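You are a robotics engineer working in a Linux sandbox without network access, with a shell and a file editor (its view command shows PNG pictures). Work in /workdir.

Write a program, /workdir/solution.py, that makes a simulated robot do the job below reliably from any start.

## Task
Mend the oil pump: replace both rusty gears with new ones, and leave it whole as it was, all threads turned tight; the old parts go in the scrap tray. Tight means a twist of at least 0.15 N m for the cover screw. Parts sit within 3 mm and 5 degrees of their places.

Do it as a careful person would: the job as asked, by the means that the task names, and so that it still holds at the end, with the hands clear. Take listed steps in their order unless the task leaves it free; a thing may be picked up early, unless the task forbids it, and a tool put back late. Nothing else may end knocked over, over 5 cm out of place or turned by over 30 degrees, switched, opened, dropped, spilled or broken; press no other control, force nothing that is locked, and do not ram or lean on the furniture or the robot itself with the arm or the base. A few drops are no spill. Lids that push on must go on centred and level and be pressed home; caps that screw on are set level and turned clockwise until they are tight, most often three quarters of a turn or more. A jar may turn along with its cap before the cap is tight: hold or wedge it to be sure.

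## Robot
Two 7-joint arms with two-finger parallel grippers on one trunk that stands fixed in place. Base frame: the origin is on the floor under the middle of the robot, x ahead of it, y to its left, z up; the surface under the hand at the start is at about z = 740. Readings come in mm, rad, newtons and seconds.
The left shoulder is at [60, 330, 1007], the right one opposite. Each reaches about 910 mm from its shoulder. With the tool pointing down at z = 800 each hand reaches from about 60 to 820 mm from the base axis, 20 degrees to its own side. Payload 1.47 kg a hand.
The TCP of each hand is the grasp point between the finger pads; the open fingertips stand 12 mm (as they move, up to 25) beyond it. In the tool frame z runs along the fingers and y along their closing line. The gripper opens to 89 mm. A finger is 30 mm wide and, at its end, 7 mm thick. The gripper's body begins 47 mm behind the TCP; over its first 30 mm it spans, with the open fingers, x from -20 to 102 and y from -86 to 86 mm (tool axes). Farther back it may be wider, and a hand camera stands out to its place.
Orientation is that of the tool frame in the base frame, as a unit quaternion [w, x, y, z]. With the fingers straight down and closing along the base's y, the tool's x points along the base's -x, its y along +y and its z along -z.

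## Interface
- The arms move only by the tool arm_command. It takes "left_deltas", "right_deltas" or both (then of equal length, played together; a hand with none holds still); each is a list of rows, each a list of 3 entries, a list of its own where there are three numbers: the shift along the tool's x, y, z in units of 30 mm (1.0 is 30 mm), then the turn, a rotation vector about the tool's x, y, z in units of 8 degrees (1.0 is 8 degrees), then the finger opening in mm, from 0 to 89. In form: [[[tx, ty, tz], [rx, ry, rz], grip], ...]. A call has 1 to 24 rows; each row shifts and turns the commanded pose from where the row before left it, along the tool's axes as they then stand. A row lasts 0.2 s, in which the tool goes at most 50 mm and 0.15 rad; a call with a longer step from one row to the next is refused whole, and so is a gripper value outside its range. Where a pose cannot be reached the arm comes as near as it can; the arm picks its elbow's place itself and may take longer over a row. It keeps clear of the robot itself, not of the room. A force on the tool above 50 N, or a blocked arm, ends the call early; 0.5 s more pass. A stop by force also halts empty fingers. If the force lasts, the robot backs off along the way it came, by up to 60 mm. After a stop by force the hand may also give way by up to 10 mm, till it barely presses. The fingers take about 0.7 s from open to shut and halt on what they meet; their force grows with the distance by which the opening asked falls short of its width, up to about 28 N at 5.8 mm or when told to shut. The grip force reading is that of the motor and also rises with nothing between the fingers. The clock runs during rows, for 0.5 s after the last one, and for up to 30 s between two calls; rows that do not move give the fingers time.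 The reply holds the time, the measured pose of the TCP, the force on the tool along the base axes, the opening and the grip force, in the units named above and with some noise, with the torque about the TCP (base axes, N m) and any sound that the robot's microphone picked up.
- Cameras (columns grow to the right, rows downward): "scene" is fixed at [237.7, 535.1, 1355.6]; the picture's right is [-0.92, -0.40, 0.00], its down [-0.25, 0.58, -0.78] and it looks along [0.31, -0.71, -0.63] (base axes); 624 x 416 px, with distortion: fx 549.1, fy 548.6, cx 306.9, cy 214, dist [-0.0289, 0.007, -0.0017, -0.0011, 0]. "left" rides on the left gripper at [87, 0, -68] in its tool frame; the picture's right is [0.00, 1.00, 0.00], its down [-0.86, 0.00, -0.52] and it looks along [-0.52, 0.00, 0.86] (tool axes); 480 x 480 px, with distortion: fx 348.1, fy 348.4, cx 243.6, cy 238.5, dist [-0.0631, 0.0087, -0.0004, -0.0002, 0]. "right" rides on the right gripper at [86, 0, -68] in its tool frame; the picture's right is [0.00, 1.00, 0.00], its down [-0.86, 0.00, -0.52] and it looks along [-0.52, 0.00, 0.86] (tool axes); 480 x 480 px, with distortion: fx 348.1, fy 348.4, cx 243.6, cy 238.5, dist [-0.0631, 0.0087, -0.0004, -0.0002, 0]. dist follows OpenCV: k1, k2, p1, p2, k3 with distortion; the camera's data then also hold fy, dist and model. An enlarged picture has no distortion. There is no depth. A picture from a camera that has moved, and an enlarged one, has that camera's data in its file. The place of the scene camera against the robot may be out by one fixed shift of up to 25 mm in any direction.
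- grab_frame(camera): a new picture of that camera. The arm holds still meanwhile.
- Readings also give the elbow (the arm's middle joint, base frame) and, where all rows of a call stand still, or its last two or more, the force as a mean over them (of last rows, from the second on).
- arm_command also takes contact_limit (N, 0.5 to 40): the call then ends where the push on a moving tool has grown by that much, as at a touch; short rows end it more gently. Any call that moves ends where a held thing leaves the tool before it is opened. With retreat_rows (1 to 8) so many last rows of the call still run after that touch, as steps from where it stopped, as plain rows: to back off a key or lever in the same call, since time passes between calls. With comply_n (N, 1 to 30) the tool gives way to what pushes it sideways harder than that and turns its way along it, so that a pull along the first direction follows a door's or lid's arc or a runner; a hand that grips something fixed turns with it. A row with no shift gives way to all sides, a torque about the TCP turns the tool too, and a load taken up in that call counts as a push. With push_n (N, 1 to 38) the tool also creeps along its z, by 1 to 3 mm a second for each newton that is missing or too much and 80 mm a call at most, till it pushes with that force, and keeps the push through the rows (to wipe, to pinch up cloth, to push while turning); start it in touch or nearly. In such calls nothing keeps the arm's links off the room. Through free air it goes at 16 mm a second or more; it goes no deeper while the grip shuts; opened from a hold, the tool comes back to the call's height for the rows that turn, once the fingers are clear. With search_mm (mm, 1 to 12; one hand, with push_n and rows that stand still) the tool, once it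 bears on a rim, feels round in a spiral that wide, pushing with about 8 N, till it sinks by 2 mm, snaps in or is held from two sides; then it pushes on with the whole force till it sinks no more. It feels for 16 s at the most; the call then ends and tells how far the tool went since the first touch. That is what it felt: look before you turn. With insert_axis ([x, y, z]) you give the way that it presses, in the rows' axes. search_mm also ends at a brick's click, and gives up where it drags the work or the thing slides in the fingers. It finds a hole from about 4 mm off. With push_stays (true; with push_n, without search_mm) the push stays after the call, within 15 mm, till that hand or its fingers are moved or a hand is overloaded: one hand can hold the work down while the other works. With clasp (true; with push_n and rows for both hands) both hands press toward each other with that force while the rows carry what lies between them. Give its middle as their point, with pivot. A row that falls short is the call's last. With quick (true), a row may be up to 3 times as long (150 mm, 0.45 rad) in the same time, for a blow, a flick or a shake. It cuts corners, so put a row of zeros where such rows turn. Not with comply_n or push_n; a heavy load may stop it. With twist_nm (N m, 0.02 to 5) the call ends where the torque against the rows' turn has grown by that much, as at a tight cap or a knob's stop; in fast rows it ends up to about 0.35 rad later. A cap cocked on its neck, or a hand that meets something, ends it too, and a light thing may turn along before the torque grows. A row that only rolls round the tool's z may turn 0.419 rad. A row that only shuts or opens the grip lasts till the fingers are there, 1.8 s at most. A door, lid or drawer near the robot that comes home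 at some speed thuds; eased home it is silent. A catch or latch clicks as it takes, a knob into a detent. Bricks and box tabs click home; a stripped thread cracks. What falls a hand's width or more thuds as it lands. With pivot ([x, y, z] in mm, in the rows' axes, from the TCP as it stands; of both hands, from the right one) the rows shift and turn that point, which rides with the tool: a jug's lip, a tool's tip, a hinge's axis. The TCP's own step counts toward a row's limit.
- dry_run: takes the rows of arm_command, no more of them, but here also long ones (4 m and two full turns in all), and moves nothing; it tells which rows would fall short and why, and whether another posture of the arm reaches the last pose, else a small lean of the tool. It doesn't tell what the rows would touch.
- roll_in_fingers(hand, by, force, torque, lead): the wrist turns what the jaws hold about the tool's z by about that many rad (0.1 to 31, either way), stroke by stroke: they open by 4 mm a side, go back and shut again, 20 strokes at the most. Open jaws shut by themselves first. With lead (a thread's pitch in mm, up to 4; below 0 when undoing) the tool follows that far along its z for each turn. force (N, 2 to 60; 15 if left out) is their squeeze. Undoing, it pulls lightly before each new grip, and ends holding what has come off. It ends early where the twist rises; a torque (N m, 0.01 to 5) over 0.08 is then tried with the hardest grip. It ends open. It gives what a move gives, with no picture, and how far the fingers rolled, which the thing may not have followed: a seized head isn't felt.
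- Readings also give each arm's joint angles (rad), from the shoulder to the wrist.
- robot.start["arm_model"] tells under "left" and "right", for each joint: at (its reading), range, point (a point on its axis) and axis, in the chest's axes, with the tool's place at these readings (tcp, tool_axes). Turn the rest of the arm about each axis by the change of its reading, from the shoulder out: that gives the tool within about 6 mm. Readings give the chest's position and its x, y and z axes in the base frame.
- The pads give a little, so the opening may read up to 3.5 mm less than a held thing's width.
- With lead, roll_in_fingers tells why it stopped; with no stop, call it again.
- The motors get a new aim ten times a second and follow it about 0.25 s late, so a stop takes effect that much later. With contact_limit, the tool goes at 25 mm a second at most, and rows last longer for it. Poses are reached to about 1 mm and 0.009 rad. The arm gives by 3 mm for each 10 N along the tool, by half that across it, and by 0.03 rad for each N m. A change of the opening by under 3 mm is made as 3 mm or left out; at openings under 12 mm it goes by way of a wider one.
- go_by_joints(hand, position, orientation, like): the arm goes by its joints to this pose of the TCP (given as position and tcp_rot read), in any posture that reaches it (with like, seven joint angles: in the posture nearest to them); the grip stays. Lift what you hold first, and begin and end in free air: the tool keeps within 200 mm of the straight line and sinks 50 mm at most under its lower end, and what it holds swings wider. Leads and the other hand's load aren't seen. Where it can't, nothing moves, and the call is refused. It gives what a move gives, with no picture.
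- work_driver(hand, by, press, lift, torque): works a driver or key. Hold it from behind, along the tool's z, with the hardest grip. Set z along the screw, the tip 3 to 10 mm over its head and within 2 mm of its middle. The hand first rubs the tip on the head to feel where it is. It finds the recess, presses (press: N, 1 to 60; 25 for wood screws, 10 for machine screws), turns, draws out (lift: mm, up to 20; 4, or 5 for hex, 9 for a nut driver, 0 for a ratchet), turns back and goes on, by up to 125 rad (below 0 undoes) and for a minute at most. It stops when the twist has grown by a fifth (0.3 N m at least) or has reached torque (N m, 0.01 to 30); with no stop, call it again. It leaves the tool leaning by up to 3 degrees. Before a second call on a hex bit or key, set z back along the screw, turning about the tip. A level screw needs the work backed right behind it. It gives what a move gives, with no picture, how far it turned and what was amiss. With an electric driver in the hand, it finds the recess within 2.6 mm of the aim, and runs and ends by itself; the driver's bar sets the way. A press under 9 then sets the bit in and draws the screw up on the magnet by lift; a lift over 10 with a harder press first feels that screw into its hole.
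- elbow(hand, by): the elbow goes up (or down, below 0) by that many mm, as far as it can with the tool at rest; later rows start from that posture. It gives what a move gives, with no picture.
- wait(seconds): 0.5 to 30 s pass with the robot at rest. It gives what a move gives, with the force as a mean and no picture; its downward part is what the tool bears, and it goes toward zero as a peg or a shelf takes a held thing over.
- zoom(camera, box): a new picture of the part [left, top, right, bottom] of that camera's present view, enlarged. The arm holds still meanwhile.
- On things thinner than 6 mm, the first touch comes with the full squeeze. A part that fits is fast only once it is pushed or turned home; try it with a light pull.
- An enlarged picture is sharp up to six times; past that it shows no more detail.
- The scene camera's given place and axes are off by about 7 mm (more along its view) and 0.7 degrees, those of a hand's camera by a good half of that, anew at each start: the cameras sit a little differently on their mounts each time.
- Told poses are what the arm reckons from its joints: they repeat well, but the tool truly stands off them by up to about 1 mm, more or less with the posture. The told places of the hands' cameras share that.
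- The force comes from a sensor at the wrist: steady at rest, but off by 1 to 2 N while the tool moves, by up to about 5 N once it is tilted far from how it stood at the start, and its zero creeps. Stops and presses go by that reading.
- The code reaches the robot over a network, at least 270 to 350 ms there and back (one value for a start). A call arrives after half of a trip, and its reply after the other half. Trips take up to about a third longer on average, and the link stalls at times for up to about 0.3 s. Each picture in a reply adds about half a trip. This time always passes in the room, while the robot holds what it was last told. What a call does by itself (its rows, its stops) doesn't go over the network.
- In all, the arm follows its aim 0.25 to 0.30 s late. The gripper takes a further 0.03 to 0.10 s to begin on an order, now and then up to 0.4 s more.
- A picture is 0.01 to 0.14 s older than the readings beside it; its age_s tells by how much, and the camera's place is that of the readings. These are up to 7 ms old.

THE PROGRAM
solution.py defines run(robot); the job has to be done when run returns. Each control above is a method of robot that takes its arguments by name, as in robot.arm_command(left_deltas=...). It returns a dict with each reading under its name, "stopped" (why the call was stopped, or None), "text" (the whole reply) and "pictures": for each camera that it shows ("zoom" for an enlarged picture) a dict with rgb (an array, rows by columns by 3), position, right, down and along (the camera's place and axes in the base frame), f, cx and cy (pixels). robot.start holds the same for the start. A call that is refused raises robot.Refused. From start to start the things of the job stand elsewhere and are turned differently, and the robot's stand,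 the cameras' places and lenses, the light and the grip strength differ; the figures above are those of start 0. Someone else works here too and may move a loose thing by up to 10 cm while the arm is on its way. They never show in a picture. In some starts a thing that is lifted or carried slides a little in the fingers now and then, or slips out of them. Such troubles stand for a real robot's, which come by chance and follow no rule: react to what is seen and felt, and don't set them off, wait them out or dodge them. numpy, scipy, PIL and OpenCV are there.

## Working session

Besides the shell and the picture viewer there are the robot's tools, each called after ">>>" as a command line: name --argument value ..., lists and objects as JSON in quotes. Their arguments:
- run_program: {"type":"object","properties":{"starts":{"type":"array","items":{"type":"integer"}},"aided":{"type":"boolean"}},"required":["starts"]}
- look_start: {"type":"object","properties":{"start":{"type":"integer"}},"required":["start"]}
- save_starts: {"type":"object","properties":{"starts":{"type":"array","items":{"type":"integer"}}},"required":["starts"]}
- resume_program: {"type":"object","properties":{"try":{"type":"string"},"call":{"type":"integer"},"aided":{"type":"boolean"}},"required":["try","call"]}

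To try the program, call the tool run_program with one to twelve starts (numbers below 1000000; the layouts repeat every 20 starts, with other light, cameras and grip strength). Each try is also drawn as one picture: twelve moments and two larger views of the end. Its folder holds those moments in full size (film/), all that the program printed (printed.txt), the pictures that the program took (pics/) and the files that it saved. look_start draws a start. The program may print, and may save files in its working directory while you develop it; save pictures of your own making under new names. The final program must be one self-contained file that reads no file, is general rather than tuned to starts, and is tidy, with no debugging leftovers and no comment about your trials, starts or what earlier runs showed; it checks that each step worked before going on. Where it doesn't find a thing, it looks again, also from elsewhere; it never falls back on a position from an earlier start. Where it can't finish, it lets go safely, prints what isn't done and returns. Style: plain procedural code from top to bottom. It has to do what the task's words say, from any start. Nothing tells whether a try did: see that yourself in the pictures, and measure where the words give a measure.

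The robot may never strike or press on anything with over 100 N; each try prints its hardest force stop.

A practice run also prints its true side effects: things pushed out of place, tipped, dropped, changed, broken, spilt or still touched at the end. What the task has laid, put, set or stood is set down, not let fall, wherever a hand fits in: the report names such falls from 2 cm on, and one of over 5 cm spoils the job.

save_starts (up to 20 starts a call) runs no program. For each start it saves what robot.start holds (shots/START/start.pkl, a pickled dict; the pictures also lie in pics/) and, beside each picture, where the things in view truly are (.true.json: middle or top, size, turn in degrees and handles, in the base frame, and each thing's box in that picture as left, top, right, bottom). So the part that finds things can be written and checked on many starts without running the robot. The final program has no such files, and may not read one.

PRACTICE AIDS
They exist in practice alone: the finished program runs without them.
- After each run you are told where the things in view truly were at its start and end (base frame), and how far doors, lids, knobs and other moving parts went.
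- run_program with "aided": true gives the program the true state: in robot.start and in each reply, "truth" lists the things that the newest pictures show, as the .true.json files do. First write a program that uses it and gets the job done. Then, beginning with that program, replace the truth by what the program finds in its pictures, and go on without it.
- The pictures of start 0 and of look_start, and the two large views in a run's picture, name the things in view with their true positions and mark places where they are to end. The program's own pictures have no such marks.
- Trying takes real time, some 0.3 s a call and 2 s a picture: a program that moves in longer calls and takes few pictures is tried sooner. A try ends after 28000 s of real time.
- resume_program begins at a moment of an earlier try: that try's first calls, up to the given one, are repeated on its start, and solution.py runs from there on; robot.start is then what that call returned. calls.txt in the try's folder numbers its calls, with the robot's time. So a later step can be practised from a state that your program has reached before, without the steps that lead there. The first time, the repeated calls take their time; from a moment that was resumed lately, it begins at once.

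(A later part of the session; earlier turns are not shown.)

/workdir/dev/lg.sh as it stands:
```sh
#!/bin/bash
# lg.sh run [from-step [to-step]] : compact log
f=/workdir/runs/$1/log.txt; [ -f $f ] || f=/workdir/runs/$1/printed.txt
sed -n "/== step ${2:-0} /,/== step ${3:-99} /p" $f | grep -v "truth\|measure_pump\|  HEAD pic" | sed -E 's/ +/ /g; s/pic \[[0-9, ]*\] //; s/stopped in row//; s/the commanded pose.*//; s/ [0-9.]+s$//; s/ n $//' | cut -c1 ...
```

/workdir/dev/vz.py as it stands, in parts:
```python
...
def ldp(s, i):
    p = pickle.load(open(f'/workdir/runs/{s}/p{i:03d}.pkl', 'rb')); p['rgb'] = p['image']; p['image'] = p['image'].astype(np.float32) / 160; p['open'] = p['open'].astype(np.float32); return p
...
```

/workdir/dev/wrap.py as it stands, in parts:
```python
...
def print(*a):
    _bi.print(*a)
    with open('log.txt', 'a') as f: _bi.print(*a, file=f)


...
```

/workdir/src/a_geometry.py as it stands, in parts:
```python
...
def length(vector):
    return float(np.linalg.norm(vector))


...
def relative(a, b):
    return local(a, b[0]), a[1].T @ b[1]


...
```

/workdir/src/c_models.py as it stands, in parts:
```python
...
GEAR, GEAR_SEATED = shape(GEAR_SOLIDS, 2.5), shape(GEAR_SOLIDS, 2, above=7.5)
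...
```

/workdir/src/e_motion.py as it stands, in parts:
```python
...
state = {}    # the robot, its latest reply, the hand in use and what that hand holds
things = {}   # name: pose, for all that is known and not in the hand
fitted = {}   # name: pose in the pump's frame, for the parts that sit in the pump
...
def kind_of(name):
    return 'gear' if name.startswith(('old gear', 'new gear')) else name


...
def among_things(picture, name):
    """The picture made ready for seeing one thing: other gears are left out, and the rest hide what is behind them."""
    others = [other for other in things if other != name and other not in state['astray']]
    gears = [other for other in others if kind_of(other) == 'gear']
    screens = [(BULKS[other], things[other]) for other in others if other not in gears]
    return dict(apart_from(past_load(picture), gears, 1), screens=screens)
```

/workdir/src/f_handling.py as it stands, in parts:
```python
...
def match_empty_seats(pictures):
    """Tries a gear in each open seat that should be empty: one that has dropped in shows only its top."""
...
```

```bash
cd /workdir && W=200 dev/lg.sh 044_start130 15 19 | head -70
```

```text
 426.3 #180 == step 15 scrap ('old gear 1',) real 773
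 443.5 #188 STOP  1 (left hand): the held thing left the tool; 
Setback: the old gear 1 has left the fingers.
 456.6 #196 measure_loose tray TRAY share 0.65 [679.7, 30.1, 738.4] yaw -84.6 tilt 0.0 n
 456.6 #196 measure_loose plate PLATE share 0.77 [464.4, -175.1, 740.0] yaw -90.1 tilt 0.0 n
 466.5 #202 match_resting gear GEAR share 0.03 [630.9, -89.4, 756.6] yaw 43.7 tilt 89.9 n [(0, 0.0), (44, 0.01), (90, 0.03), (125, 0.0), (180, 0.0), (90, 0.0)]
 466.5 #202 match_resting gear GEAR share 0.20 [683.0, -42.2, 756.5] yaw -92.8 tilt 120.7 n [(2, 0.17), (45, 0.2), (91, 0.17), (121, 0.2), (178, 0.12), (89, 0.14)]
 466.5 #202 match_resting gear GEAR share 0.03 [621.3, -84.8, 761.3] yaw 120.5 tilt 44.1 n [(0, 0.0), (44, 0.03), (90, 0.0), (125, 0.0), (180, 0.0), (90, 0.0)]
 466.5 #202 match_resting gear GEAR share 0.21 [618.7, -24.7, 757.3] yaw -76.3 tilt 91.6 n [(1, 0.19), (45, 0.21), (91, 0.18), (122, 0.17), (179, 0.14), (92, 0.21)]
 466.5 #202 match_tumbled gear GEAR share 0.31 [601.0, -106.0, 787.2] yaw 161.5 tilt 177.1 n
 466.5 #202 match_tumbled gear GEAR share 0.24 [657.8, -41.6, 761.3] yaw -20.7 tilt 110.5 n
 466.5 #202 match_tumbled gear GEAR share 0.31 [602.0, -107.1, 790.5] yaw -51.4 tilt 116.8 n
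 466.5 #202 match_tumbled gear GEAR share 0.27 [606.3, -37.5, 792.4] yaw 143.8 tilt 94.7 n
 520.8 #215 match_resting gear GEAR share 0.15 [757.8, -214.3, 758.5] yaw -91.2 tilt 121.0 n [(1, 0.1), (43, 0.15), (89, 0.11), (121, 0.15), (179, 0.07), (90, 0.08)]
 520.8 #215 match_tumbled gear GEAR share 0.21 [767.9, -194.9, 759.9] yaw 23.8 tilt 58.4 n
 546.2 #221 match_resting gear GEAR share 0.16 [485.2, -112.1, 756.9] yaw -139.0 tilt 90.4 n [(1, 0.14), (45, 0.13), (90, 0.16), (126, 0.13), (178, 0.15), (89, 0.09)]
 546.2 #221 match_tumbled gear GEAR share 0.22 [477.2, -116.2, 775.8] yaw 56.5 tilt 83.5 n
 571.3 #227 match_resting gear GEAR share 0.21 [658.2, -55.6, 758.2] yaw 26.9 tilt 90.8 n [(1, 0.11), (44, 0.08), (91, 0.14), (124, 0.11), (178, 0.11), (91, 0.21)]
 571.3 #227 match_tumbled gear GEAR share 0.22 [658.3, -55.1, 757.0] yaw 82.1 tilt 95.0 n
Setback: the old gear 1 is not to be seen.
 594.5 #233 measure_loose tray TRAY share 0.70 [679.1, 30.6, 738.7] yaw -84.3 tilt 0.0 n
 594.5 #233 measure_loose plate PLATE share 0.79 [465.8, -175.1, 740.6] yaw -89.9 tilt 0.0 n
 604.2 #239 match_resting gear GEAR share 0.17 [635.6, -107.5, 756.5] yaw 180.0 tilt 89.8 n [(0, 0.0), (43, 0.15), (90, 0.17), (125, 0.13), (180, 0.0), (90, 0.03)]
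 604.2 #239 match_resting gear GEAR share 0.30 [630.5, -179.4, 757.2] yaw 179.5 tilt 122.7 n [(0, 0.2), (44, 0.15), (88, 0.17), (123, 0.3), (178, 0.18), (88, 0.2)]
 604.2 #239 match_resting gear GEAR share 0.05 [626.6, -95.5, 758.6] yaw -108.5 tilt 125.3 n [(0, 0.0), (44, 0.0), (90, 0.01), (125, 0.05), (180, 0.0), (90, 0.04)]
 604.2 #239 match_resting gear GEAR share 0.23 [641.1, -21.3, 757.5] yaw 23.5 tilt 90.8 n [(0, 0.17), (45, 0.19), (90, 0.23), (126, 0.17), (178, 0.17), (91, 0.23)]
 604.2 #239 match_tumbled gear GEAR share 0.21 [636.0, -114.5, 766.1] yaw -108.3 tilt 106.6 n
 604.2 #239 match_tumbled gear GEAR share 0.27 [638.9, -180.2, 750.4] yaw -17.4 tilt 117.1 n
 604.2 #239 match_tumbled gear GEAR share 0.31 [600.4, -110.1, 798.4] yaw -15.7 tilt 78.8 n
 604.2 #239 match_tumbled gear GEAR share 0.28 [638.1, -25.9, 792.9] yaw 106.7 tilt 93.9 n
 653.5 #251 match_resting gear GEAR share 0.16 [485.3, -111.7, 757.5] yaw -139.7 tilt 89.5 n [(2, 0.13), (45, 0.14), (89, 0.16), (126, 0.14), (179, 0.13), (90, 0.15)]
 653.5 #251 match_tumbled gear GEAR share 0.19 [483.8, -115.3, 765.9] yaw -62.4 tilt 102.3 n
 683.4 #259 match_resting gear GEAR share 0.07 [803.6, 167.0, 756.7] yaw 10.2 tilt 89.0 n [(1, 0.05), (47, 0.05), (89, 0.07), (125, 0.05), (179, 0.05), (91, 0.06)]
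 683.4 #259 match_tumbled gear GEAR share 0.07 [800.0, 168.0, 762.9] yaw 33.5 tilt 99.6 n
 715.4 #268 match_resting gear GEAR share 0.16 [664.6, -40.0, 761.5] yaw -101.4 tilt 43.8 n [(1, 0.13), (44, 0.16), (90, 0.12), (125, 0.13), (179, 0.11), (91, 0.12)]
 715.4 #268 match_tumbled gear GEAR share 0.24 [661.2, -38.7, 781.2] yaw 6.9 tilt 89.6 n
Setback: the old gear 1 is not to be seen.
 738.8 #274 measure_loose tray TRAY share 0.71 [679.3, 30.4, 738.7] yaw -84.3 tilt 0.0 n
 738.8 #274 measure_loose plate PLATE share 0.78 [465.9, -174.9, 740.5] yaw -89.7 tilt 0.0 n
 755.6 #282 match_resting gear GEAR share 0.19 [639.3, -48.8, 756.8] yaw -90.8 tilt 89.1 n [(1, 0.19), (44, 0.15), (89, 0.19), (123, 0.14), (179, 0.18), (89, 0.19)]
 755.6 #282 match_resting gear GEAR share 0.16 [634.4, 72.8, 759.9] yaw 0.3 tilt 122.5 n [(0, 0.13), (49, 0.1), (91, 0.09), (123, 0.16), (177, 0.13), (91, 0.15)]
 755.6 #282 match_resting gear GEAR share 0.16 [744.4, 4.6, 759.2] yaw 1.6 tilt 90.2 n [(2, 0.11), (45, 0.11), (89, 0.09), (125, 0.11), (179, 0.14), (90, 0.16)]
 755.6 #282 match_resting gear GEAR share 0.21 [635.9, -39.9, 764.7] yaw 103.6 tilt 2.4 n [(2, 0.21), (45, 0.07), (90, 0.09), (125, 0.1), (178, 0.17), (88, 0.16)]
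 755.6 #282 match_tumbled gear GEAR share 0.23 [631.1, -53.2, 779.7] yaw -52.5 tilt 104.9 n
 755.6 #282 match_tumbled gear GEAR share 0.22 [637.0, 73.1, 788.0] yaw -158.2 tilt 110.7 n
 755.6 #282 match_tumbled gear GEAR share 0.23 [733.6, 18.3, 790.8] yaw 80.8 tilt 104.0 n
 755.6 #282 match_tumbled gear GEAR share 0.25 [627.5, -44.4, 809.5] yaw -6.2 tilt 74.4 n
 813.6 #298 match_resting gear GEAR share 0.28 [799.2, -193.1, 758.1] yaw -22.1 tilt 90.5 n [(2, 0.18), (44, 0.14), (89, 0.17), (124, 0.19), (177, 0.13), (91, 0.28)]
 813.6 #298 match_tumbled gear GEAR share 0.34 [801.3, -193.5, 754.7] yaw -115.5 tilt 92.4 n
 836.4 #304 match_resting gear GEAR share 0.15 [808.1, -444.6, 757.6] yaw -96.7 tilt 90.3 n [(1, 0.1), (43, 0.13), (90, 0.12), (121, 0.14), (180, 0.1), (90, 0.15)]
 836.4 #304 match_tumbled gear GEAR share 0.21 [797.1, -445.8, 762.9] yaw -93.8 tilt 110.6 n
 861.3 #311 match_resting gear GEAR share 0.16 [646.0, -445.9, 757.0] yaw -33.7 tilt 91.5 n [(1, 0.1), (44, 0.12), (89, 0.13), (120, 0.15), (179, 0.11), (92, 0.16)]
 861.3 #311 match_tumbled gear GEAR share 0.27 [619.9, -452.6, 761.7] yaw -146.8 tilt 70.4 n
Setback: the old gear 1 is not to be seen.
 885.7 #317 measure_loose tray TRAY share 0.70 [679.1, 30.7, 738.5] yaw -84.2 tilt 0.0 n
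 885.7 #317 measure_loose plate PLATE share 0.79 [466.0, -175.1, 740.6] yaw -89.9 tilt 0.0 n
 895.3 #323 match_resting gear GEAR share 0.19 [635.2, -118.6, 763.0] yaw 106.6 tilt 176.3 n [(0, 0.0), (44, 0.15), (89, 0.18), (127, 0.13), (176, 0.19), (90, 0.05)]
 895.3 #323 match_resting gear GEAR share 0.25 [634.0, -167.8, 763.1] yaw -8.1 tilt 46.4 n [(2, 0.2), (46, 0.25), (89, 0.21), (122, 0.22), (177, 0.21), (96, 0.16)]
 895.3 #323 match_resting gear GEAR share 0.04 [620.4, -110.1, 757.9] yaw -164.7 tilt 90.2 n [(0, 0.0), (44, 0.03), (90, 0.0), (125, 0.02), (180, 0.0), (90, 0.04)]
 895.3 #323 match_resting gear GEAR share 0.21 [644.0, -23.7, 757.8] yaw 89.7 tilt 89.0 n [(2, 0.18), (42, 0.17), (89, 0.21), (125, 0.18), (178, 0.18), (90, 0.18)]
 895.3 #323 match_tumbled gear GEAR share 0.23 [616.7, -105.5, 787.4] yaw -18.2 tilt 63.4 n
 895.3 #323 match_tumbled gear GEAR share 0.26 [631.3, -184.8, 742.7] yaw 81.7 tilt 77.2 n
 895.3 #323 match_tumbled gear GEAR share 0.26 [606.2, -87.6, 800.6] yaw -105.8 tilt 107.3 n
 895.3 #323 match_tumbled gear GEAR share 0.26 [635.7, -45.8, 793.3] yaw 47.3 tilt 74.2 n
 945.1 #335 match_resting gear GEAR share 0.15 [342.7, -43.8, 755.8] yaw -169.7 tilt 90.1 n [(2, 0.11), (44, 0.14), (90, 0.15), (126, 0.14), (179, 0.05), (90, 0.11)]
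 945.1 #335 match_tumbled gear GEAR share 0.19 [342.7, -49.4, 747.0] yaw 37.4 tilt 98.5 n
 968.6 #341 match_resting gear GEAR share 0.17 [351.0, -82.3, 757.5] yaw 179.0 tilt 89.5 n [(1, 0.11), (45, 0.13), (89, 0.17), (125, 0.13), (179, 0.12), (87, 0.13)]
 968.6 #341 match_tumbled gear GEAR share 0.17 [344.4, -79.0, 769.5] yaw -79.9 tilt 111.5 n
 991.8 #347 match_resting gear GEAR share 0.13 [344.6, -274.3, 763.8] yaw 89.9 tilt 177.3 n [(1, 0.11), (45, 0.1), (90, 0.12), (125, 0.1), (177, 0.13), (92, 0.12)]
 991.8 #347 match_tumbled gear GEAR share 0.18 [337.8, -274.4, 771.2] yaw -154.1 tilt 103.0 n
```

```bash
cd /workdir && cat > dev/t_seat2.py <<'EOF'
import sys; sys.path.insert(0,'/workdir/dev')
from vz import *
import re, glob
for f in sorted(glob.glob("/workdir/src/[e-g]_*.py")): exec(open(f).read())
def go(run, ids, name):
    ps = [ldp(run, i) for i in ids]; p = ps[0]
    things.clear(); things.update(p['things']); fitted.clear(); fitted.update(p['fitted'])
    state.update(held=p['held'], hold=p['hold'], astray={name})
    pics = [among_things(q, name) for q in ps]
    print(run, ids, list(fitted), [(round(s, 2), relative(things['pump'], q)[0].round(1)) for s, q in match_empty_seats(pics)],
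      [(t['name'], t['centre'], t['tilt']) for t in p['truth'] or [] if 'centre' in t and 'gear' in t['name'] and length(np.array(t['centre']) - things['pump'][0]) < 90])
go('044_start130', [39, 40], 'old gear 1'); go('044_start130', [51, 52], 'old gear 1')
for f in sorted(glob.glob('/workdir/runs/0[34]*/log.txt')):
    L = open(f).read()
    for a, b, x, y, z in re.findall(r'match_tumbled gear GEAR pic \[(\d+), (\d+)\] share 0\.[5-9]\d \[([-\d.]+), ([-\d.]+), ([-\d.]+)\]', L):
        if float(z) > 780:
            run = f.split('/')[-2]
            try:
                p = ldp(run, int(a))
            except Exception as e: print(run, e); continue
            for name in [n for n in p['things'] if kind_of(n) == 'gear' and n not in p['fitted']]:
                if length((p['things'][name][0] - p['things']['pump'][0])[:2]) < 90 : go(run, [int(a), int(b)], name); print('      tumbled at', x, y, z); break
EOF
python3 dev/t_seat2.py 2>&1 | cut -c1-330
```

```text
044_start130 [39, 40] ['old gear 2'] [(np.float64(0.5), array([-14.3,  -0.1,  47.8]))] [('rusty gear', [600.0, -105.0, 788.0], 0), ('rusty gear', [600.0, -135.0, 788.0], 0)]
044_start130 [51, 52] ['old gear 2'] [(np.float64(0.56), array([-14.9,   0. ,  48.3]))] [('rusty gear', [600.0, -105.0, 788.0], 0), ('rusty gear', [600.0, -135.0, 788.0], 0)]
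035_start92 [66, 67] ['old gear 2'] [(np.float64(0.18), array([-15.2,  -1.6,  48.8]))] [('new gear', [584.0, 78.0, 764.0], 0), ('rusty gear', [506.0, 90.0, 810.0], 68), ('rusty gear', [500.0, 65.0, 788.0], 0)]
      tumbled at 506.2 90.1 809.9
035_start92 [104, 105] [] [(np.float64(0.07), array([14.8,  0.2, 46.9]))] [('new gear', [584.0, 78.0, 764.0], 0), ('new gear', [500.0, 93.0, 803.0], 44)]
      tumbled at 500.4 92.7 802.9
035_start93 [101, 102] [] [(np.float64(0.16), array([13.8, -0.9, 48.1])), (np.float64(0.1), array([-12.7,  -2.8,  48.5]))] [('rusty gear', [599.0, -82.0, 802.0], 90)]
      tumbled at 494.3 -94.1 792.3
035_start93 [113, 114] [] [(np.float64(0.17), array([16. ,  1.6, 48.4])), (np.float64(0.08), array([-17. ,   0.5,  49.2]))] [('rusty gear', [599.0, -82.0, 802.0], 90)]
      tumbled at 599.6 -82.3 802.1
035_start97 [57, 58] [] [(np.float64(0.2), array([17.2,  3.2, 46.5]))] [('new gear', [428.0, -78.0, 757.0], 90), ('rusty gear', [498.0, -85.0, 802.0], 17)]
      tumbled at 498.0 -86.4 802.3
035_start97 [68, 69] [] [(np.float64(0.25), array([15.6,  1.1, 48.6]))] [('new gear', [499.0, -83.0, 798.0], 149), ('new gear', [428.0, -78.0, 757.0], 90)]
      tumbled at 501.4 -86.4 799.9
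035_start97 [68, 69] [] [(np.float64(0.25), array([15.6,  1.1, 48.6]))] [('new gear', [499.0, -83.0, 798.0], 149), ('new gear', [428.0, -78.0, 757.0], 90)]
      tumbled at 499.2 -84.3 798.1
035_start97 [70, 71] [] [(np.float64(0.29), array([12.9,  2. , 48. ])), (np.float64(0.12), array([-16.6,   0.6,  48.4]))] [('new gear', [499.0, -84.0, 798.0], 149), ('new gear', [428.0, -78.0, 757.0], 90)]
      tumbled at 501.2 -85.8 801.6
```

>>> run_program --starts '[130,138,132,140]' --aided true

```text
start 130: the program ran to its end; ended at 1101 s after 475 calls; force stops 0; side effects: none; picture: runs/047_start130/film.png
truly, at the start (base frame, mm): new gear middle [629.0, -396.0, 764.0], turned -104.0 degrees; new gear middle [700.0, -294.0, 764.0], turned -23.0 degrees; wear plate middle [600.0, -120.0, 799.0], turned -90.0 degrees; pump cover middle [600.0, -120.0, 817.0], turned -90.0 degrees; cover screw middle [600.0, -76.0, 806.0], turned -90.0 degrees; cover screw middle [600.0, -164.0, 806.0], turned -90.0 degrees; scrap tray top [679.0, 31.0, 744.0], turned -84.0 degrees; hex key middle [443.0, -379.0, 788.0], turned -114.0 degrees; rod flange nut middle [490.0, 310.0, 746.0], turned -73.0 degrees; copper bearing shell middle [578.0, 290.0, 760.0], turned 180.0 degrees; key block middle [443.0, -379.0, 760.0], turned -114.0 degrees; silver bearing shell middle [622.0, 290.0, 760.0], turned 180.0 degrees; scrap tray middle [679.0, 31.0, 755.0], turned -84.0 degrees; rod flange nut middle [490.0, 370.0, 746.0], turned -90.0 degrees; shell board middle [600.0, 325.0, 751.0], turned -180.0 degrees; short wrist pin middle [600.0, 365.0, 757.0], turned -90.0 degrees
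truly, at the end (base frame, mm): wear plate middle [600.0, -120.0, 799.0], turned -90.0 degrees; pump cover middle [600.0, -120.0, 817.0], turned -90.0 degrees; cover screw middle [600.0, -76.0, 806.0], turned 3.0 degrees; cover screw middle [600.0, -164.0, 806.0], turned 134.0 degrees; rusty gear middle [660.0, 53.0, 768.0], turned -94.0 degrees; rusty gear middle [663.0, 5.0, 768.0], turned 33.0 degrees; scrap tray top [679.0, 31.0, 744.0], turned -84.0 degrees; hex key middle [444.0, -379.0, 788.0], turned -113.0 degrees; key block middle [443.0, -379.0, 760.0], turned -114.0 degrees; rod flange nut middle [490.0, 370.0, 746.0], turned -90.0 degrees; rod flange nut middle [490.0, 310.0, 746.0], turned -73.0 degrees
Setback: the new gear 1 is no longer where it was.
Setback: the new gear 1 has left the fingers.
The pump is mended.

start 138: the program ran to its end; ended at 981 s after 414 calls; force stops 0; side effects: none; picture: runs/047_start138/film.png
truly, at the start (base frame, mm): new gear middle [511.0, -178.0, 761.0], turned 10.0 degrees; new gear middle [471.0, -348.0, 758.0], turned 152.0 degrees; wear plate middle [550.0, -70.0, 799.0], turned -90.0 degrees; pump cover middle [550.0, -70.0, 817.0], turned -90.0 degrees; cover screw middle [550.0, -26.0, 806.0], turned -90.0 degrees; cover screw middle [550.0, -114.0, 806.0], turned -90.0 degrees; scrap tray top [486.0, 70.0, 744.0], turned -75.0 degrees; scrap tray middle [486.0, 70.0, 755.0], turned -75.0 degrees; hex key middle [367.0, -283.0, 788.0], turned -79.0 degrees; copper bearing shell middle [528.0, 340.0, 760.0], turned 180.0 degrees; rod flange nut middle [440.0, 360.0, 746.0], turned -73.0 degrees; silver bearing shell middle [572.0, 340.0, 760.0], turned 180.0 degrees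; key block middle [367.0, -283.0, 760.0], turned -79.0 degrees; shell board middle [550.0, 375.0, 751.0], turned -180.0 degrees; short wrist pin middle [550.0, 415.0, 757.0], turned -90.0 degrees; gear block middle [534.0, -264.0, 755.0], turned -117.0 degrees
truly, at the end (base frame, mm): new gear middle [550.0, -55.0, 788.0], turned 53.0 degrees; wear plate middle [549.0, -70.0, 799.0], turned -89.0 degrees; pump cover middle [549.0, -70.0, 817.0], turned -90.0 degrees; cover screw middle [550.0, -26.0, 806.0], turned 127.0 degrees; cover screw middle [550.0, -114.0, 806.0], turned 65.0 degrees; rusty gear middle [511.0, 51.0, 768.0], turned -90.0 degrees; scrap tray top [486.0, 70.0, 744.0], turned -75.0 degrees; hex key middle [366.0, -281.0, 788.0], turned -78.0 degrees; key block middle [366.0, -282.0, 760.0], turned -79.0 degrees; copper bearing shell middle [528.0, 340.0, 760.0], turned 180.0 degrees; shell board middle [550.0, 375.0, 751.0], turned -180.0 degrees; gear block middle [534.0, -264.0, 755.0], turned -116.0 degrees; silver bearing shell middle [572.0, 340.0, 760.0], turned 180.0 degrees
The pump is mended.

start 132: the program ran to its end; ended at 861 s after 367 calls; force stops 0; side effects: none; picture: runs/047_start132/film.png
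truly, at the start (base frame, mm): new gear middle [584.0, 78.0, 764.0], turned 119.0 degrees; new gear middle [579.0, 9.0, 764.0], turned -105.0 degrees; wear plate middle [500.0, 80.0, 799.0], turned -90.0 degrees; pump cover middle [500.0, 80.0, 817.0], turned -90.0 degrees; cover screw middle [500.0, 124.0, 806.0], turned -90.0 degrees; cover screw middle [500.0, 36.0, 806.0], turned -90.0 degrees; scrap tray top [575.0, 230.0, 744.0], turned -82.0 degrees; hex key middle [353.0, -40.0, 788.0], turned -128.0 degrees; key block middle [353.0, -40.0, 760.0], turned -128.0 degrees; gear block middle [490.0, -95.0, 755.0], turned -90.0 degrees; scrap tray middle [575.0, 230.0, 755.0], turned -82.0 degrees; copper bearing shell middle [478.0, 490.0, 760.0], turned 180.0 degrees; rod flange nut middle [390.0, 510.0, 746.0], turned -73.0 degrees; silver bearing shell middle [522.0, 490.0, 760.0], turned 180.0 degrees
truly, at the end (base frame, mm): wear plate middle [500.0, 80.0, 799.0], turned -90.0 degrees; pump cover middle [500.0, 80.0, 817.0], turned -90.0 degrees; cover screw middle [500.0, 124.0, 806.0], turned 64.0 degrees; cover screw middle [500.0, 36.0, 806.0], turned 138.0 degrees; rusty gear middle [589.0, 258.0, 768.0], turned -57.0 degrees; rusty gear middle [561.0, 203.0, 768.0], turned -72.0 degrees; scrap tray top [575.0, 230.0, 744.0], turned -82.0 degrees; rod flange nut middle [390.0, 510.0, 746.0], turned -73.0 degrees; copper bearing shell middle [478.0, 490.0, 760.0], turned 180.0 degrees; rod flange nut middle [390.0, 570.0, 746.0], turned -90.0 degrees; silver bearing shell middle [522.0, 490.0, 760.0], turned 180.0 degrees; shell board middle [500.0, 525.0, 751.0], turned -180.0 degrees; short wrist pin middle [500.0, 565.0, 757.0], turned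 -90.0 degrees
The pump is mended.

start 140: the program ran to its end; ended at 1242 s after 564 calls; force stops 0; side effects: none; picture: runs/047_start140/film.png
truly, at the start (base frame, mm): new gear middle [491.0, 53.0, 757.0], turned 1.0 degrees; new gear middle [620.0, -143.0, 757.0], turned -28.0 degrees; wear plate middle [500.0, -70.0, 799.0], turned -90.0 degrees; pump cover middle [500.0, -70.0, 817.0], turned -90.0 degrees; cover screw middle [500.0, -26.0, 806.0], turned -90.0 degrees; cover screw middle [500.0, -114.0, 806.0], turned -90.0 degrees; scrap tray top [500.0, 144.0, 744.0], turned -95.0 degrees; hex key middle [363.0, -157.0, 788.0], turned -116.0 degrees; scrap tray middle [500.0, 144.0, 755.0], turned -95.0 degrees; key block middle [363.0, -156.0, 760.0], turned -116.0 degrees; gear block middle [490.0, -245.0, 755.0], turned -90.0 degrees; copper bearing shell middle [478.0, 340.0, 760.0], turned 180.0 degrees; silver bearing shell middle [522.0, 340.0, 760.0], turned 180.0 degrees; rod flange nut middle [390.0, 360.0, 746.0], turned -73.0 degrees; shell board middle [500.0, 375.0, 751.0], turned -180.0 degrees; short wrist pin middle [500.0, 415.0, 757.0], turned -90.0 degrees
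truly, at the end (base frame, mm): new gear middle [500.0, -85.0, 788.0], turned -144.0 degrees; new gear middle [500.0, -55.0, 788.0], turned 90.0 degrees; wear plate middle [500.0, -70.0, 799.0], turned -90.0 degrees; pump cover middle [500.0, -70.0, 817.0], turned -90.0 degrees; cover screw middle [500.0, -26.0, 806.0], turned 51.0 degrees; cover screw middle [500.0, -114.0, 806.0], turned 109.0 degrees; rusty gear middle [485.0, 171.0, 768.0], turned -60.0 degrees; rusty gear middle [516.0, 118.0, 768.0], turned -42.0 degrees; scrap tray top [500.0, 144.0, 744.0], turned -95.0 degrees; rod flange nut middle [390.0, 420.0, 746.0], turned -90.0 degrees; rod flange nut middle [390.0, 360.0, 746.0], turned -73.0 degrees; hex key middle [363.0, -154.0, 788.0], turned -116.0 degrees; copper bearing shell middle [478.0, 340.0, 760.0], turned 180.0 degrees; short wrist pin middle [500.0, 415.0, 757.0], turned -90.0 degrees; shell board middle [500.0, 375.0, 751.0], turned -180.0 degrees; silver bearing shell middle [522.0, 340.0, 760.0], turned 180.0 degrees
Setback: the key does not go in.
Setback: the plate has left the fingers.
The pump is mended.
```

```bash
cd /workdir; python3 dev/sm.py 047; grep -h feel_height runs/047*/log.txt | grep -v "== step"; grep -A14 "== step 2 " runs/047_start138/log.txt | cut -c1-200; W=220 dev/lg.sh 047_start140 12 13
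```

```text
## 047_start130 ['The pump is mended.'] 1101.0 #475 END real 2246
  s18 low measure_loose new gear 1 GEAR 0.03; s18 Setback: the new gear 1 is no longer where it was.; s18  580.8 #259 STOP stopped in row 1 (right hand): the held thing left the tool; the commanded pose is now the measured one; s18 Setback: the new gear 1 has left the fingers.; s24 hold KEY 0.89 [0.0, -0.1, 6.4, 0.2, -0.2, 0.1]; s24 hold KEY 0.90 [-0.1, 0.0, 4.0, -0.2, -0.0, 0.0]
  bites 36 missed 4; takes 13; snug ['True T 0.40', 'True T 0.30'] rises ['0.1', '6.8', '7.9', '-0.2', '7.9', '7.5', '2.4', '-0.2', '7.6', '6.6', '4.3', '0.0']
## 047_start132 ['The pump is mended.']  860.4 #367 END real 1936
  s10 hold KEY 0.80 [0.1, -0.1, 5.2, 0.2, 0.3, 0.0]; s10 hold KEY 0.82 [0.0, -0.0, 3.3, 0.2, 0.4, -0.1]; s21 hold COVER 0.77 [0.1, -0.1, 3.1, -0.5, -0.4, 0.9]; s24 hold KEY 0.78 [-0.0, 0.0, 5.6, 0.1, -0.2, 0.1]; s24 hold KEY 0.79 [-0.2, 0.0, 3.1, 0.0, 0.1, 0.0]; s25 hold KEY 0.78 [0.1, 0.0, 8.8, 0.0, 0.3, 0.0]
  bites 36 missed 5; takes 10; snug ['True T 0.38', 'True T 0.35'] rises ['0.0', '0.9', '3.3', '7.9', '-0.2', '7.8', '7.0', '6.3', '-0.3', '7.6', '5.9', '3.4', '0.0']
## 047_start138 ['The pump is mended.']  980.6 #414 END real 2090
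  s17 hold GEAR 0.43 [0.5, -0.4, -3.2, 0.1, -2.9, 6.4]; s19 press new gear 2 x4; s25 press key x4
  bites 36 missed 0; takes 14; snug ['True T 0.35', 'True T 0.32'] rises ['-0.2', '6.9', '0.1', '7.5', '8.3', '0.8', '8.2', '0.7']
## 047_start140 ['The pump is mended.'] 1242.3 #564 END real 2512
  s10 hold KEY 0.82 [0.1, 0.0, 2.4, 0.0, -0.0, 0.2]; s10 hold KEY 0.85 [-0.4, 0.1, 4.6, -0.4, -1.0, -0.0]; s10 hold KEY 0.85 [-0.2, -0.0, 2.7, 0.3, -0.2, -0.0]; s10 hold KEY 0.87 [0.2, 0.0, 5.2, 0.0, -0.0, 0.0]; s10 hold KEY 0.84 [-0.1, -0.0, 5.5, 0.1, 0.7, -0.0]; s11 press key x29; s11 Setback: the key does not go in.; s11 hold KEY 0.84 [0.0, 0.1, 2.6, -0.2, 0.3, -0.0]; s11 hold KEY 0.83 [-0.0, -0.0, 3.4, 0.2, 0.0, -0.0]; s18 hold GEAR 0.82 [-0.0, -0.1, 2.4, -0.1, 0.9, 1.3]; s20  847.2 #414 STOP stopped in row 1 (right hand): the held thing left the tool; the commanded pose is now the measured one; s20 Setback: the plate has left the fingers.; s23 hold KEY 0.86 [0.4, 0.0, 2.8, -0.2, -0.2, 0.1]; s24 press key x4; s24 hold KEY 0.91 [0.1, -0.1, 4.8, 0.2, -0.0, 0.0]; s24 press key x4
  bites 36 missed 8; takes 16; snug ['True T 0.40', 'True T 0.39'] rises ['0.1', '1.0', '5.0', '5.8', '7.1', '-0.1', '5.8', '5.6', '6.6', '7.6', '7.7', '1.1', '0.4', '7.5', '5.7', '3.2', '-0.1']
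  60.0 #32    feel_height {'left': 0, 'right': np.float64(0.39999999999997726)}
  51.1 #28    feel_height {'left': np.float64(-0.10000000000002274), 'right': 0}
  55.6 #28    feel_height {'left': 0, 'right': np.float64(2.7999999999999545)}
  60.6 #33    feel_height {'left': 0, 'right': np.float64(0.1999999999999318)}
  40.8 #22 == step 2 g () real 71
  55.6 #28    feel_height {'left': 0, 'right': np.float64(2.7999999999999545)}
  55.6 #28 == step 3 calibrate (True,) real 103
  81.7 #42    camera_error  PUMP_SHUT pic [7, 8, 9, 10] share 0.65 [548.3, -71.1, 740.0] yaw -89.6 tilt 0.0 n [-2.06, -1.3, 0.5, -0.2, 1.97, -1.63, -0.39, -0.02, -0.13]  0.5s
  81.7 #42         truth [('wear plate', [550.0, -70.0, 799.0], -90.0, 0), ('pump cover', [550.0, -70.0, 817.0], -90.0, 0)]
  90.2 #48 == step 4 find_things () real 168
  90.2 #48    discover tray TRAY pic [5, 6] share 0.79 [485.5, 70.2, 740.9] yaw -75.2 tilt 0.0 n   0.8s
  90.2 #48         truth [('cover screw', [550.0, -26.0, 806.0], -90.0, 0), ('wear plate', [550.0, -70.0, 799.0], -90.0, 0)]
  90.2 #48    discover gear block GEAR_BLOCK pic [6, 11, 12] share 0.72 [531.9, -263.2, 739.7] yaw -116.3 tilt 0.0 n   1.5s
  90.2 #48         truth [('gear block', [534.0, -264.0, 755.0], -117.0, 0), ('new gear', [511.0, -178.0, 761.0], 10.0, 42)]
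  90.2 #48    discover key block KEY_IN_BLOCK pic [12] share 0.80 [364.6, -282.8, 739.7] yaw -78.3 tilt 0.0 n   1.4s
  90.2 #48         truth [('key block', [367.0, -283.0, 760.0], -79.0, 0), ('hex key', [367.0, -283.0, 788.0], -79.0, 0)]
  90.2 #48    discover leaflet LEAFLET pic [5, 6, 11, 12] share 0.72 [716.0, -226.3, 741.1] yaw -6.6 tilt 0.0 n   1.8s
  90.2 #48         truth [('gear block', [534.0, -264.0, 755.0], -117.0, 0), ('cover screw', [550.0, -114.0, 806.0], -90.0, 0)]
  90.2 #48    match_key  KEY pic [12] share 0.83 [364.3, -282.7, 747.4] yaw -78.2 tilt 0.0 n   0.1s
 666.1 #314 == step 12 stow_key () real 1426
 672.5 #318 measure_hold KEY share 0.82 [362.8, -155.9, 795.1] yaw -115.7 tilt 0.3 n [0.11, -0.01, -0.11, 0.04, 0.06, -0.02]
 672.5 #318 measure_loose key block KEY_BLOCK share 0.80 [363.2, -154.7, 739.3] yaw -115.7 tilt 0.0 n
 679.3 #320 press_home key calls 2 off [ 0. -0.6 0.3] tip [-0. -0.5 0.3] lean 0.8 F [-0.2 -0.6 -0.7]
 680.6 #321 == step 13 take_cover_off () real 1454
```

```bash
cd /workdir && W=220 dev/lg.sh 047_start140 10 12; cat dev/mv.sh
```

```text
 317.4 #165 == step 10 undo_screw (-1,) real 555
 323.1 #170 measure_hold KEY share 0.82 [498.5, -25.1, 852.9] yaw -70.6 tilt 0.2 n [0.12, 0.03, 2.38, 0.03, -0.02, 0.24]
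 323.1 #170 sight_screw rise 0.1 roll 85 hold [ 1.3 0. 71.3]
 330.0 #172 press_home key calls 2 off [ 0.8 0.2 -0.2] tip [ 1.1 0.4 -0.2] lean 0.0 F [-0.3 -0.8 0.3]
 338.3 #174 next_bite False [500. -23.2 902.5] F [-3.9 -2.4 16.1] T 0.02
 343.4 #179 measure_hold KEY share 0.85 [496.7, -23.4, 851.3] yaw -70.4 tilt 1.4 n [-0.38, 0.1, 4.59, -0.36, -1.03, -0.01]
 343.4 #179 sight_screw rise 1.0 roll 77 hold [-0. 0.5 75.9]
 350.1 #181 press_home key calls 2 off [0.8 0.2 0. ] tip [ 0.9 -0.2 0. ] lean 0.0 F [-0.6 -0.3 0.5]
 358.3 #183 next_bite True [499.8 -25.2 898.8] F [0. 0. 1.9] T 0.01
 366.6 #185 next_bite True [499.8 -25.2 899.5] F [-0.8 -0.8 3.8] T 0.01
 374.9 #187 next_bite True [499.6 -25.2 900.3] F [-1.2 -1.1 3.2] T 0.01
 383.3 #189 next_bite True [499.6 -25.1 901.2] F [-1.2 -0.9 4. ] T 0.01
 391.6 #191 next_bite False [499.6 -25. 904.7] F [-2.4 -1.4 8.4] T 0.01
 396.5 #196 measure_hold KEY share 0.85 [498.8, -25.0, 853.2] yaw -70.3 tilt 1.6 n [-0.16, -0.04, 2.67, 0.26, -0.18, -0.01]
 396.5 #196 sight_screw rise 5.0 roll 73 hold [-0.4 0.1 78.6]
 402.8 #198 press_home key calls 2 off [ 0.2 -0.1 -0.1] tip [ 0.5 -0. -0.1] lean 0.0 F [-0.2 -1.1 0.2]
 411.3 #200 next_bite False [499.7 -25.6 910.7] F [-2.6 -3.1 9.6] T 0.00
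 415.8 #205 measure_hold KEY share 0.87 [499.4, -25.9, 851.1] yaw -70.5 tilt 1.3 n [0.22, 0.0, 5.16, 0.04, -0.0, 0.03]
 415.8 #205 sight_screw rise 5.8 roll 67 hold [-0.2 0.1 83.7]
 421.9 #207 press_home key calls 2 off [0.5 0. 0.2] tip [0.7 0.1 0.2] lean 0.0 F [-0.8 -0.9 -0.1]
 430.1 #209 next_bite True [499.8 -25.2 911.6] F [-0.9 -0.7 2.3] T 0.01
 437.5 #211 next_bite True [499.7 -25.3 912.3] F [-1.2 -1.2 3.6] T 0.02
 455.1 #218 measure_hold KEY share 0.84 [361.6, -156.8, 790.7] yaw -115.3 tilt 0.8 n [-0.11, -0.02, 5.48, 0.14, 0.68, -0.02]
 455.1 #218 measure_loose key block KEY_BLOCK share 0.83 [362.5, -156.1, 739.4] yaw -115.9 tilt 0.0 n
 461.6 #220 press_home key calls 2 off [0.5 0.4 0.2] tip [0.9 0.6 0.2] lean 0.6 F [-0.8 -0.7 0.8]
 466.3 #224 measure_loose key KEY share 0.87 [363.4, -154.8, 745.5] yaw -115.8 tilt 0.0 n
 473.8 #227 take key by right opening 40 w 15.7 lean 0 hold [ 0. 0. 69.8]
 478.0 #231 measure_hold KEY share 0.78 [499.6, -25.3, 854.9] yaw -70.3 tilt 0.6 n [0.39, 0.08, -0.32, 0.2, 0.21, 0.65]
 478.0 #231 sight_screw rise 7.1 roll 65 hold [ 0.6 -0.1 69.5]
 478.0 #231 == step 11 undo_screw (1,) real 1015
 482.4 #235 measure_hold KEY share 0.84 [498.5, -114.5, 856.3] yaw -79.1 tilt 0.8 n [-0.05, -0.0, 0.03, 0.0, 0.0, -0.03]
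 482.4 #235 sight_screw rise -0.1 roll 94 hold [ 0.6 -0.1 69.5]
 489.5 #237 press_home key calls 2 off [ 1. -0.4 -0. ] tip [ 1.3 0.1 -0. ] lean 0.0 F [ 0.3 -0.6 -0.6]
 497.9 #239 next_bite True [ 498.9 -113.7 891.6] F [ 0.3 -3.4 2.2] T 0.01
 506.2 #241 next_bite True [ 499.1 -113.7 892.4] F [-1.6 -4.1 5.6] T 0.00
 514.5 #243 next_bite True [ 498.8 -114.2 893. ] F [-0.9 -2.7 4.3] T 0.01
 522.9 #245 next_bite True [ 498.9 -114.1 894. ] F [-0.9 -3.4 4.1] T 0.01
 531.4 #247 next_bite True [ 499. -114.1 894.5] F [-2.3 -4.2 5.7] T 0.01
 539.7 #249 next_bite True [ 499. -114.1 895.4] F [-1.5 -4. 5.4] T 0.01
 548.0 #251 next_bite False [ 499.8 -112.6 900.9] F [-3.4 -1.2 11.6] T 0.01
 555.9 #258 measure_hold KEY share 0.84 [499.4, -114.1, 856.5] yaw -79.1 tilt 0.4 n [-0.17, 0.09, -0.4, -0.24, -0.13, -0.07]
 555.9 #258 sight_screw rise 5.8 roll 89 hold [ 0.3 0.2 69.1]
 611.0 #287 press_home key calls 29 off [ 0.3 -1.7 37.9] tip [ 0.2 -1.6 37.9] lean 0.0 F [-0.6 -0.7 -0.9]
Setback: the key does not go in.
 613.6 #291 measure_hold KEY share 0.84 [498.7, -115.0, 852.1] yaw -78.9 tilt 0.9 n [0.05, 0.06, 2.58, -0.25, 0.31, -0.01]
 613.6 #291 sight_screw rise 5.6 roll 78 hold [ 0.6 0.5 71.7]
 619.7 #293 press_home key calls 2 off [0.4 0. 0.3] tip [ 0.5 -0.3 0.3] lean 0.0 F [-0.8 -1. 0. ]
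 628.0 #295 next_bite False [ 499.7 -113.5 902.9] F [-4. -3.9 9.8] T -0.01
 632.4 #300 measure_hold KEY share 0.83 [499.5, -114.6, 852.5] yaw -79.0 tilt 0.8 n [-0.0, -0.03, 3.43, 0.16, 0.02, -0.01]
 632.4 #300 sight_screw rise 6.6 roll 73 hold [ 0.7 0.3 75.1]
 638.4 #302 press_home key calls 2 off [ 0.6 -0.4 0. ] tip [ 0.6 -0.4 0. ] lean 0.0 F [-0.4 -0.7 -0.2]
 648.7 #305 next_bite True [ 499.5 -113.8 903.7] F [-1.3 -1.4 3.4] T 0.01
 666.1 #314 measure_hold KEY share 0.84 [498.8, -115.4, 857.5] yaw -78.7 tilt 0.7 n [-0.0, -0.05, -0.02, 0.22, -0.02, 0.01]
 666.1 #314 sight_screw rise 7.6 roll 73 hold [ 0.6 0. 75.1]
 666.1 #314 == step 12 stow_key () real 1426
#!/bin/bash
awk -v a=$2 -v b=$3 '{n=substr($2,2)+0} n>=a && n<=b' /workdir/runs/$1/moves.txt | sed -E 's/ +/ /g; s/ (left|right) arm_//; s/stopped in row/STOP/; s/\((left|right) hand\)//; s/; the commanded.*//; s/the torque grew by the amount asked/twist/; s/the force on the tool changed by as much as was asked/touch/; s/contact_limit/cl/; s/, /,/g' | cut -c1-${W:-200}
```

```bash
cd /workdir && W=170 dev/mv.sh 047_start140 250 293; ls runs/047_start140/ | grep -i head | tail -12
```

```text
 542.7 #250 rows 10 {'twist_nm': 0.5} p [499.1,-113.9,896.0] roll 334.1 lean 0.3 F [-1.2,-3.3,5.8] T [-0.18,-0.11,-0.01] w 15.7 gf 28 j [-30,16,60,119,-17,54,-142] bend 5
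 548.0 #251 rows 22 p [499.8,-112.6,900.7] roll 94.2 lean 0.5 F [-3.4,-1.2,11.6] T [0.05,0.12,0.01] w 15.7 gf 28 j [-5,9,33,119,-6,53,90] bend 52 | | 
 549.5 #252 rows 1 {'cl': 12} p [497.7,-113.4,907.6] roll 94.1 lean 0.0 F [-0.8,-0.7,-0.9] T [0.09,-0.11,0.01] w 15.7 gf 28 j [-5,8,33,118,-6,54,90] bend 54 | | 
 550.8 #253 right elbo rows 0 {'hand': 'right','by': 250} p [497.9,-113.2,907.7] roll 94.1 lean 0.0 F [-0.8,-0.8,-0.6] T [0.11,-0.13,0.01] w 15.7 gf 28 j [-5,8,33,118,-6,
 553.2 #254 rows 7 p [499.4,-113.8,925.7] roll 74.9 lean 0.3 F [-0.9,-0.7,-0.6] T [0.09,-0.14,0.01] w 15.7 gf 29 j [-4,7,31,117,-4,57,108] bend 57 | | 
 554.5 #255 right elbo rows 0 {'hand': 'right','by': 250} p [499.3,-113.8,925.5] roll 74.9 lean 0.3 F [-0.8,-0.8,-0.7] T [0.1,-0.13,0.01] w 15.7 gf 28 j [-4,7,31,117,-4,5
 555.9 #256 right wait rows 0 {'seconds': 0.5} p [499.3,-113.8,925.4] roll 74.9 lean 0.3 F [-0.9,-0.6,-0.5] T [0.08,-0.13,0.01] w 15.7 gf 27 j [-4,7,31,117,-4,57,108] ben
 558.9 #259 rows 2 p [498.9,-114.1,922.2] roll 89.0 lean 0.5 F [-0.5,-0.3,-0.9] T [0.04,-0.09,0.0] w 15.7 gf 28 j [-5,8,32,117,-4,57,94] bend 57 | | 
 562.3 #260 rows 14 {'cl': 8} p [500.0,-114.3,898.8] roll 89.0 lean 0.2 F [-0.1,-0.6,0.2] T [0.1,-0.15,0.01] w 15.7 gf 27 j [-4,10,31,119,-6,53,95] bend 53 | STOP 13 : to
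 564.8 #261 rows 8 p [499.0,-114.1,898.7] roll 89.3 lean 0.4 F [0.8,-1.1,2.0] T [0.08,-0.2,0.01] w 15.7 gf 28 j [-3,9,30,119,-6,53,95] bend 52 | | 
 566.4 #262 rows 5 {'cl': 8} p [499.3,-114.0,898.6] roll 89.3 lean 0.3 F [0.5,-0.7,0.5] T [0.07,-0.22,0.01] w 15.7 gf 28 j [-3,9,30,119,-6,53,95] bend 52 | STOP 4 : touch
 567.6 #263 rows 1 p [499.7,-113.7,902.5] roll 89.3 lean 0.2 F [-0.1,-0.7,-0.6] T [0.1,-0.16,-0.01] w 15.7 gf 28 j [-3,9,30,118,-6,54,95] bend 54 | | 
 569.4 #264 rows 6 {'cl': 8} p [499.9,-113.7,898.7] roll 88.7 lean 0.4 F [-0.5,-0.7,-0.5] T [0.08,-0.09,0.0] w 15.7 gf 28 j [-3,10,30,118,-6,54,96] bend 53 | STOP 5 : tou
 572.0 #265 rows 8 p [499.4,-113.8,898.6] roll 88.8 lean 0.3 F [-0.6,-0.5,1.8] T [0.11,-0.12,0.01] w 15.7 gf 28 j [-2,9,29,119,-6,53,96] bend 52 | | 
 573.6 #266 rows 5 {'cl': 8} p [499.4,-113.8,898.6] roll 88.8 lean 0.2 F [-0.7,-0.5,0.8] T [0.05,-0.06,0.0] w 15.7 gf 28 j [-2,9,29,119,-6,53,96] bend 53 | STOP 4 : touch
 574.7 #267 rows 1 p [499.7,-114.0,902.5] roll 89.4 lean 0.5 F [-0.5,-0.9,-0.1] T [0.08,-0.13,0.0] w 15.7 gf 28 j [-2,9,29,118,-5,54,94] bend 54 | | 
 576.5 #268 rows 6 {'cl': 8} p [499.9,-113.6,898.6] roll 89.2 lean 0.1 F [-0.2,-1.6,0.2] T [0.11,-0.11,0.01] w 15.7 gf 28 j [-2,9,29,119,-6,53,95] bend 53 | STOP 5 : touc
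 579.1 #269 rows 8 p [500.0,-113.6,898.6] roll 89.0 lean 0.1 F [-1.1,-1.6,1.9] T [0.06,-0.05,0.01] w 15.7 gf 28 j [-1,9,28,119,-6,53,95] bend 53 | | 
 580.8 #270 rows 5 {'cl': 8} p [499.9,-113.7,898.6] roll 89.0 lean 0.1 F [-0.4,-1.2,0.5] T [0.09,-0.03,0.0] w 15.7 gf 28 j [-1,9,28,119,-6,53,95] bend 53 | STOP 4 : touch
 582.0 #271 rows 1 p [499.0,-113.4,902.8] roll 88.9 lean 0.2 F [0.8,-1.5,-0.3] T [0.04,-0.12,0.0] w 15.7 gf 28 j [-1,9,28,119,-5,54,95] bend 53 | | 
 583.9 #272 rows 7 {'cl': 8} p [499.4,-113.6,898.4] roll 89.1 lean 0.3 F [1.8,-1.8,-0.6] T [0.03,-0.27,-0.01] w 15.7 gf 28 j [-1,9,28,119,-6,53,95] bend 53 | STOP 5 : tou
 586.5 #273 rows 8 p [499.4,-114.1,898.4] roll 89.3 lean 0.3 F [1.4,-2.7,1.3] T [0.03,-0.21,0.0] w 15.7 gf 28 j [-1,9,28,119,-5,53,94] bend 53 | | 
 588.2 #274 rows 5 {'cl': 8} p [499.5,-113.6,898.4] roll 89.2 lean 0.2 F [0.4,-2.6,0.4] T [-0.06,-0.16,0.01] w 15.7 gf 28 j [0,9,28,119,-6,53,95] bend 53 | STOP 4 : touch
 589.3 #275 rows 1 p [497.2,-112.3,903.4] roll 89.0 lean 0.4 F [0.2,-1.0,1.1] T [0.12,-0.09,0.0] w 15.7 gf 28 j [0,8,28,119,-5,54,94] bend 53 | | 
 590.9 #276 rows 7 {'cl': 8} p [497.7,-113.1,903.3] roll 89.2 lean 0.5 F [-0.7,-0.6,0.6] T [0.07,-0.1,0.0] w 15.7 gf 28 j [0,8,28,119,-4,54,94] bend 53 | STOP 3 : touch
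 593.4 #277 rows 8 p [497.8,-112.9,903.3] roll 89.2 lean 0.5 F [-0.3,0.1,1.8] T [0.17,-0.11,-0.01] w 15.7 gf 28 j [0,8,27,119,-4,54,94] bend 54 | | 
 595.0 #278 rows 7 {'cl': 8} p [497.8,-113.1,903.3] roll 89.2 lean 0.5 F [-0.5,-0.7,0.6] T [0.15,-0.14,0.0] w 15.7 gf 28 j [0,8,27,119,-4,54,94] bend 53 | STOP 4 : touch
 596.1 #279 rows 1 p [497.5,-115.2,907.3] roll 89.3 lean 0.3 F [-0.4,-0.7,-0.8] T [0.1,-0.07,0.0] w 15.7 gf 28 j [0,8,27,118,-5,55,94] bend 54 | | 
 598.0 #280 rows 8 {'cl': 8} p [498.6,-114.5,903.1] roll 89.2 lean 0.3 F [-0.4,-0.8,-0.5] T [0.12,-0.08,0.0] w 15.7 gf 28 j [1,9,27,118,-5,54,94] bend 54 | STOP 5 : touch
 600.5 #281 rows 8 p [498.1,-114.4,902.7] roll 89.2 lean 0.6 F [1.0,1.3,1.2] T [0.25,-0.18,0.01] w 15.7 gf 28 j [1,8,26,119,-5,53,94] bend 53 | | 
 602.2 #282 rows 7 {'cl': 8} p [498.9,-113.5,902.2] roll 89.1 lean 0.5 F [0.4,0.3,0.5] T [0.22,-0.1,0.0] w 15.7 gf 28 j [1,8,26,119,-5,53,94] bend 53 | STOP 4 : touch
 603.4 #283 rows 1 p [498.1,-117.0,905.5] roll 89.0 lean 0.3 F [-1.0,-0.5,-0.9] T [0.06,-0.14,0.0] w 15.7 gf 28 j [1,8,26,119,-4,54,94] bend 54 | | 
 605.2 #284 rows 8 {'cl': 8} p [499.4,-115.8,903.3] roll 89.1 lean 0.4 F [-0.7,-0.7,-0.1] T [0.13,-0.12,0.0] w 15.7 gf 28 j [1,8,26,118,-4,54,94] bend 54 | STOP 5 : touch
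 607.8 #285 rows 8 p [499.1,-115.8,903.3] roll 89.5 lean 0.2 F [-0.8,-0.6,1.7] T [0.09,-0.05,0.01] w 15.7 gf 28 j [2,8,25,119,-4,54,94] bend 54 | | 
 609.4 #286 rows 7 {'cl': 8} p [499.2,-115.6,903.3] roll 89.4 lean 0.3 F [-0.2,-0.8,0.2] T [0.15,-0.08,0.0] w 15.7 gf 28 j [2,8,25,118,-4,54,94] bend 54 | STOP 4 : touch
 611.0 #287 rows 3 p [499.4,-115.7,933.6] roll 89.4 lean 0.1 F [-0.6,-0.7,-0.9] T [0.09,-0.09,0.0] w 15.7 gf 28 j [2,6,25,116,-3,59,93] bend 58 | | 
 612.3 #288 rows 2 p [499.7,-114.4,923.6] roll 75.1 lean 0.3 F [-0.9,-0.5,0.0] T [0.07,-0.14,0.01] w 15.7 gf 28 j [3,7,24,117,-3,57,107] bend 57 | | 
 613.6 #289 right wait rows 0 {'seconds': 0.5} p [499.5,-114.4,923.6] roll 75.2 lean 0.3 F [-0.5,-0.7,-0.4] T [0.1,-0.08,0.01] w 15.7 gf 28 j [3,7,24,117,-3,57,107] bend 
 616.2 #292 rows 1 p [499.2,-113.9,920.9] roll 77.4 lean 0.3 F [-0.7,-0.3,-0.6] T [0.03,-0.1,0.01] w 15.7 gf 28 j [3,7,24,117,-4,57,105] bend 56 | | 
 619.7 #293 rows 13 {'cl': 8} p [499.7,-113.4,898.4] roll 77.8 lean 0.3 F [-0.8,-1.0,0.0] T [0.12,-0.09,-0.01] w 15.7 gf 28 j [3,9,24,119,-5,53,106] bend 53 | STOP 13 : t
f051_HEAD_93.jpg
f053_HEAD_91.jpg
f055_HEAD_90.jpg
f057_HEAD_90.jpg
f059_HEAD_89.jpg
f089_HEAD_87.jpg
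f091_HEAD_91.jpg
f093_HEAD_91.jpg
f095_HEAD_90.jpg
f097_HEAD_92.jpg
f099_HEAD_90.jpg
f101_HEAD_92.jpg
```

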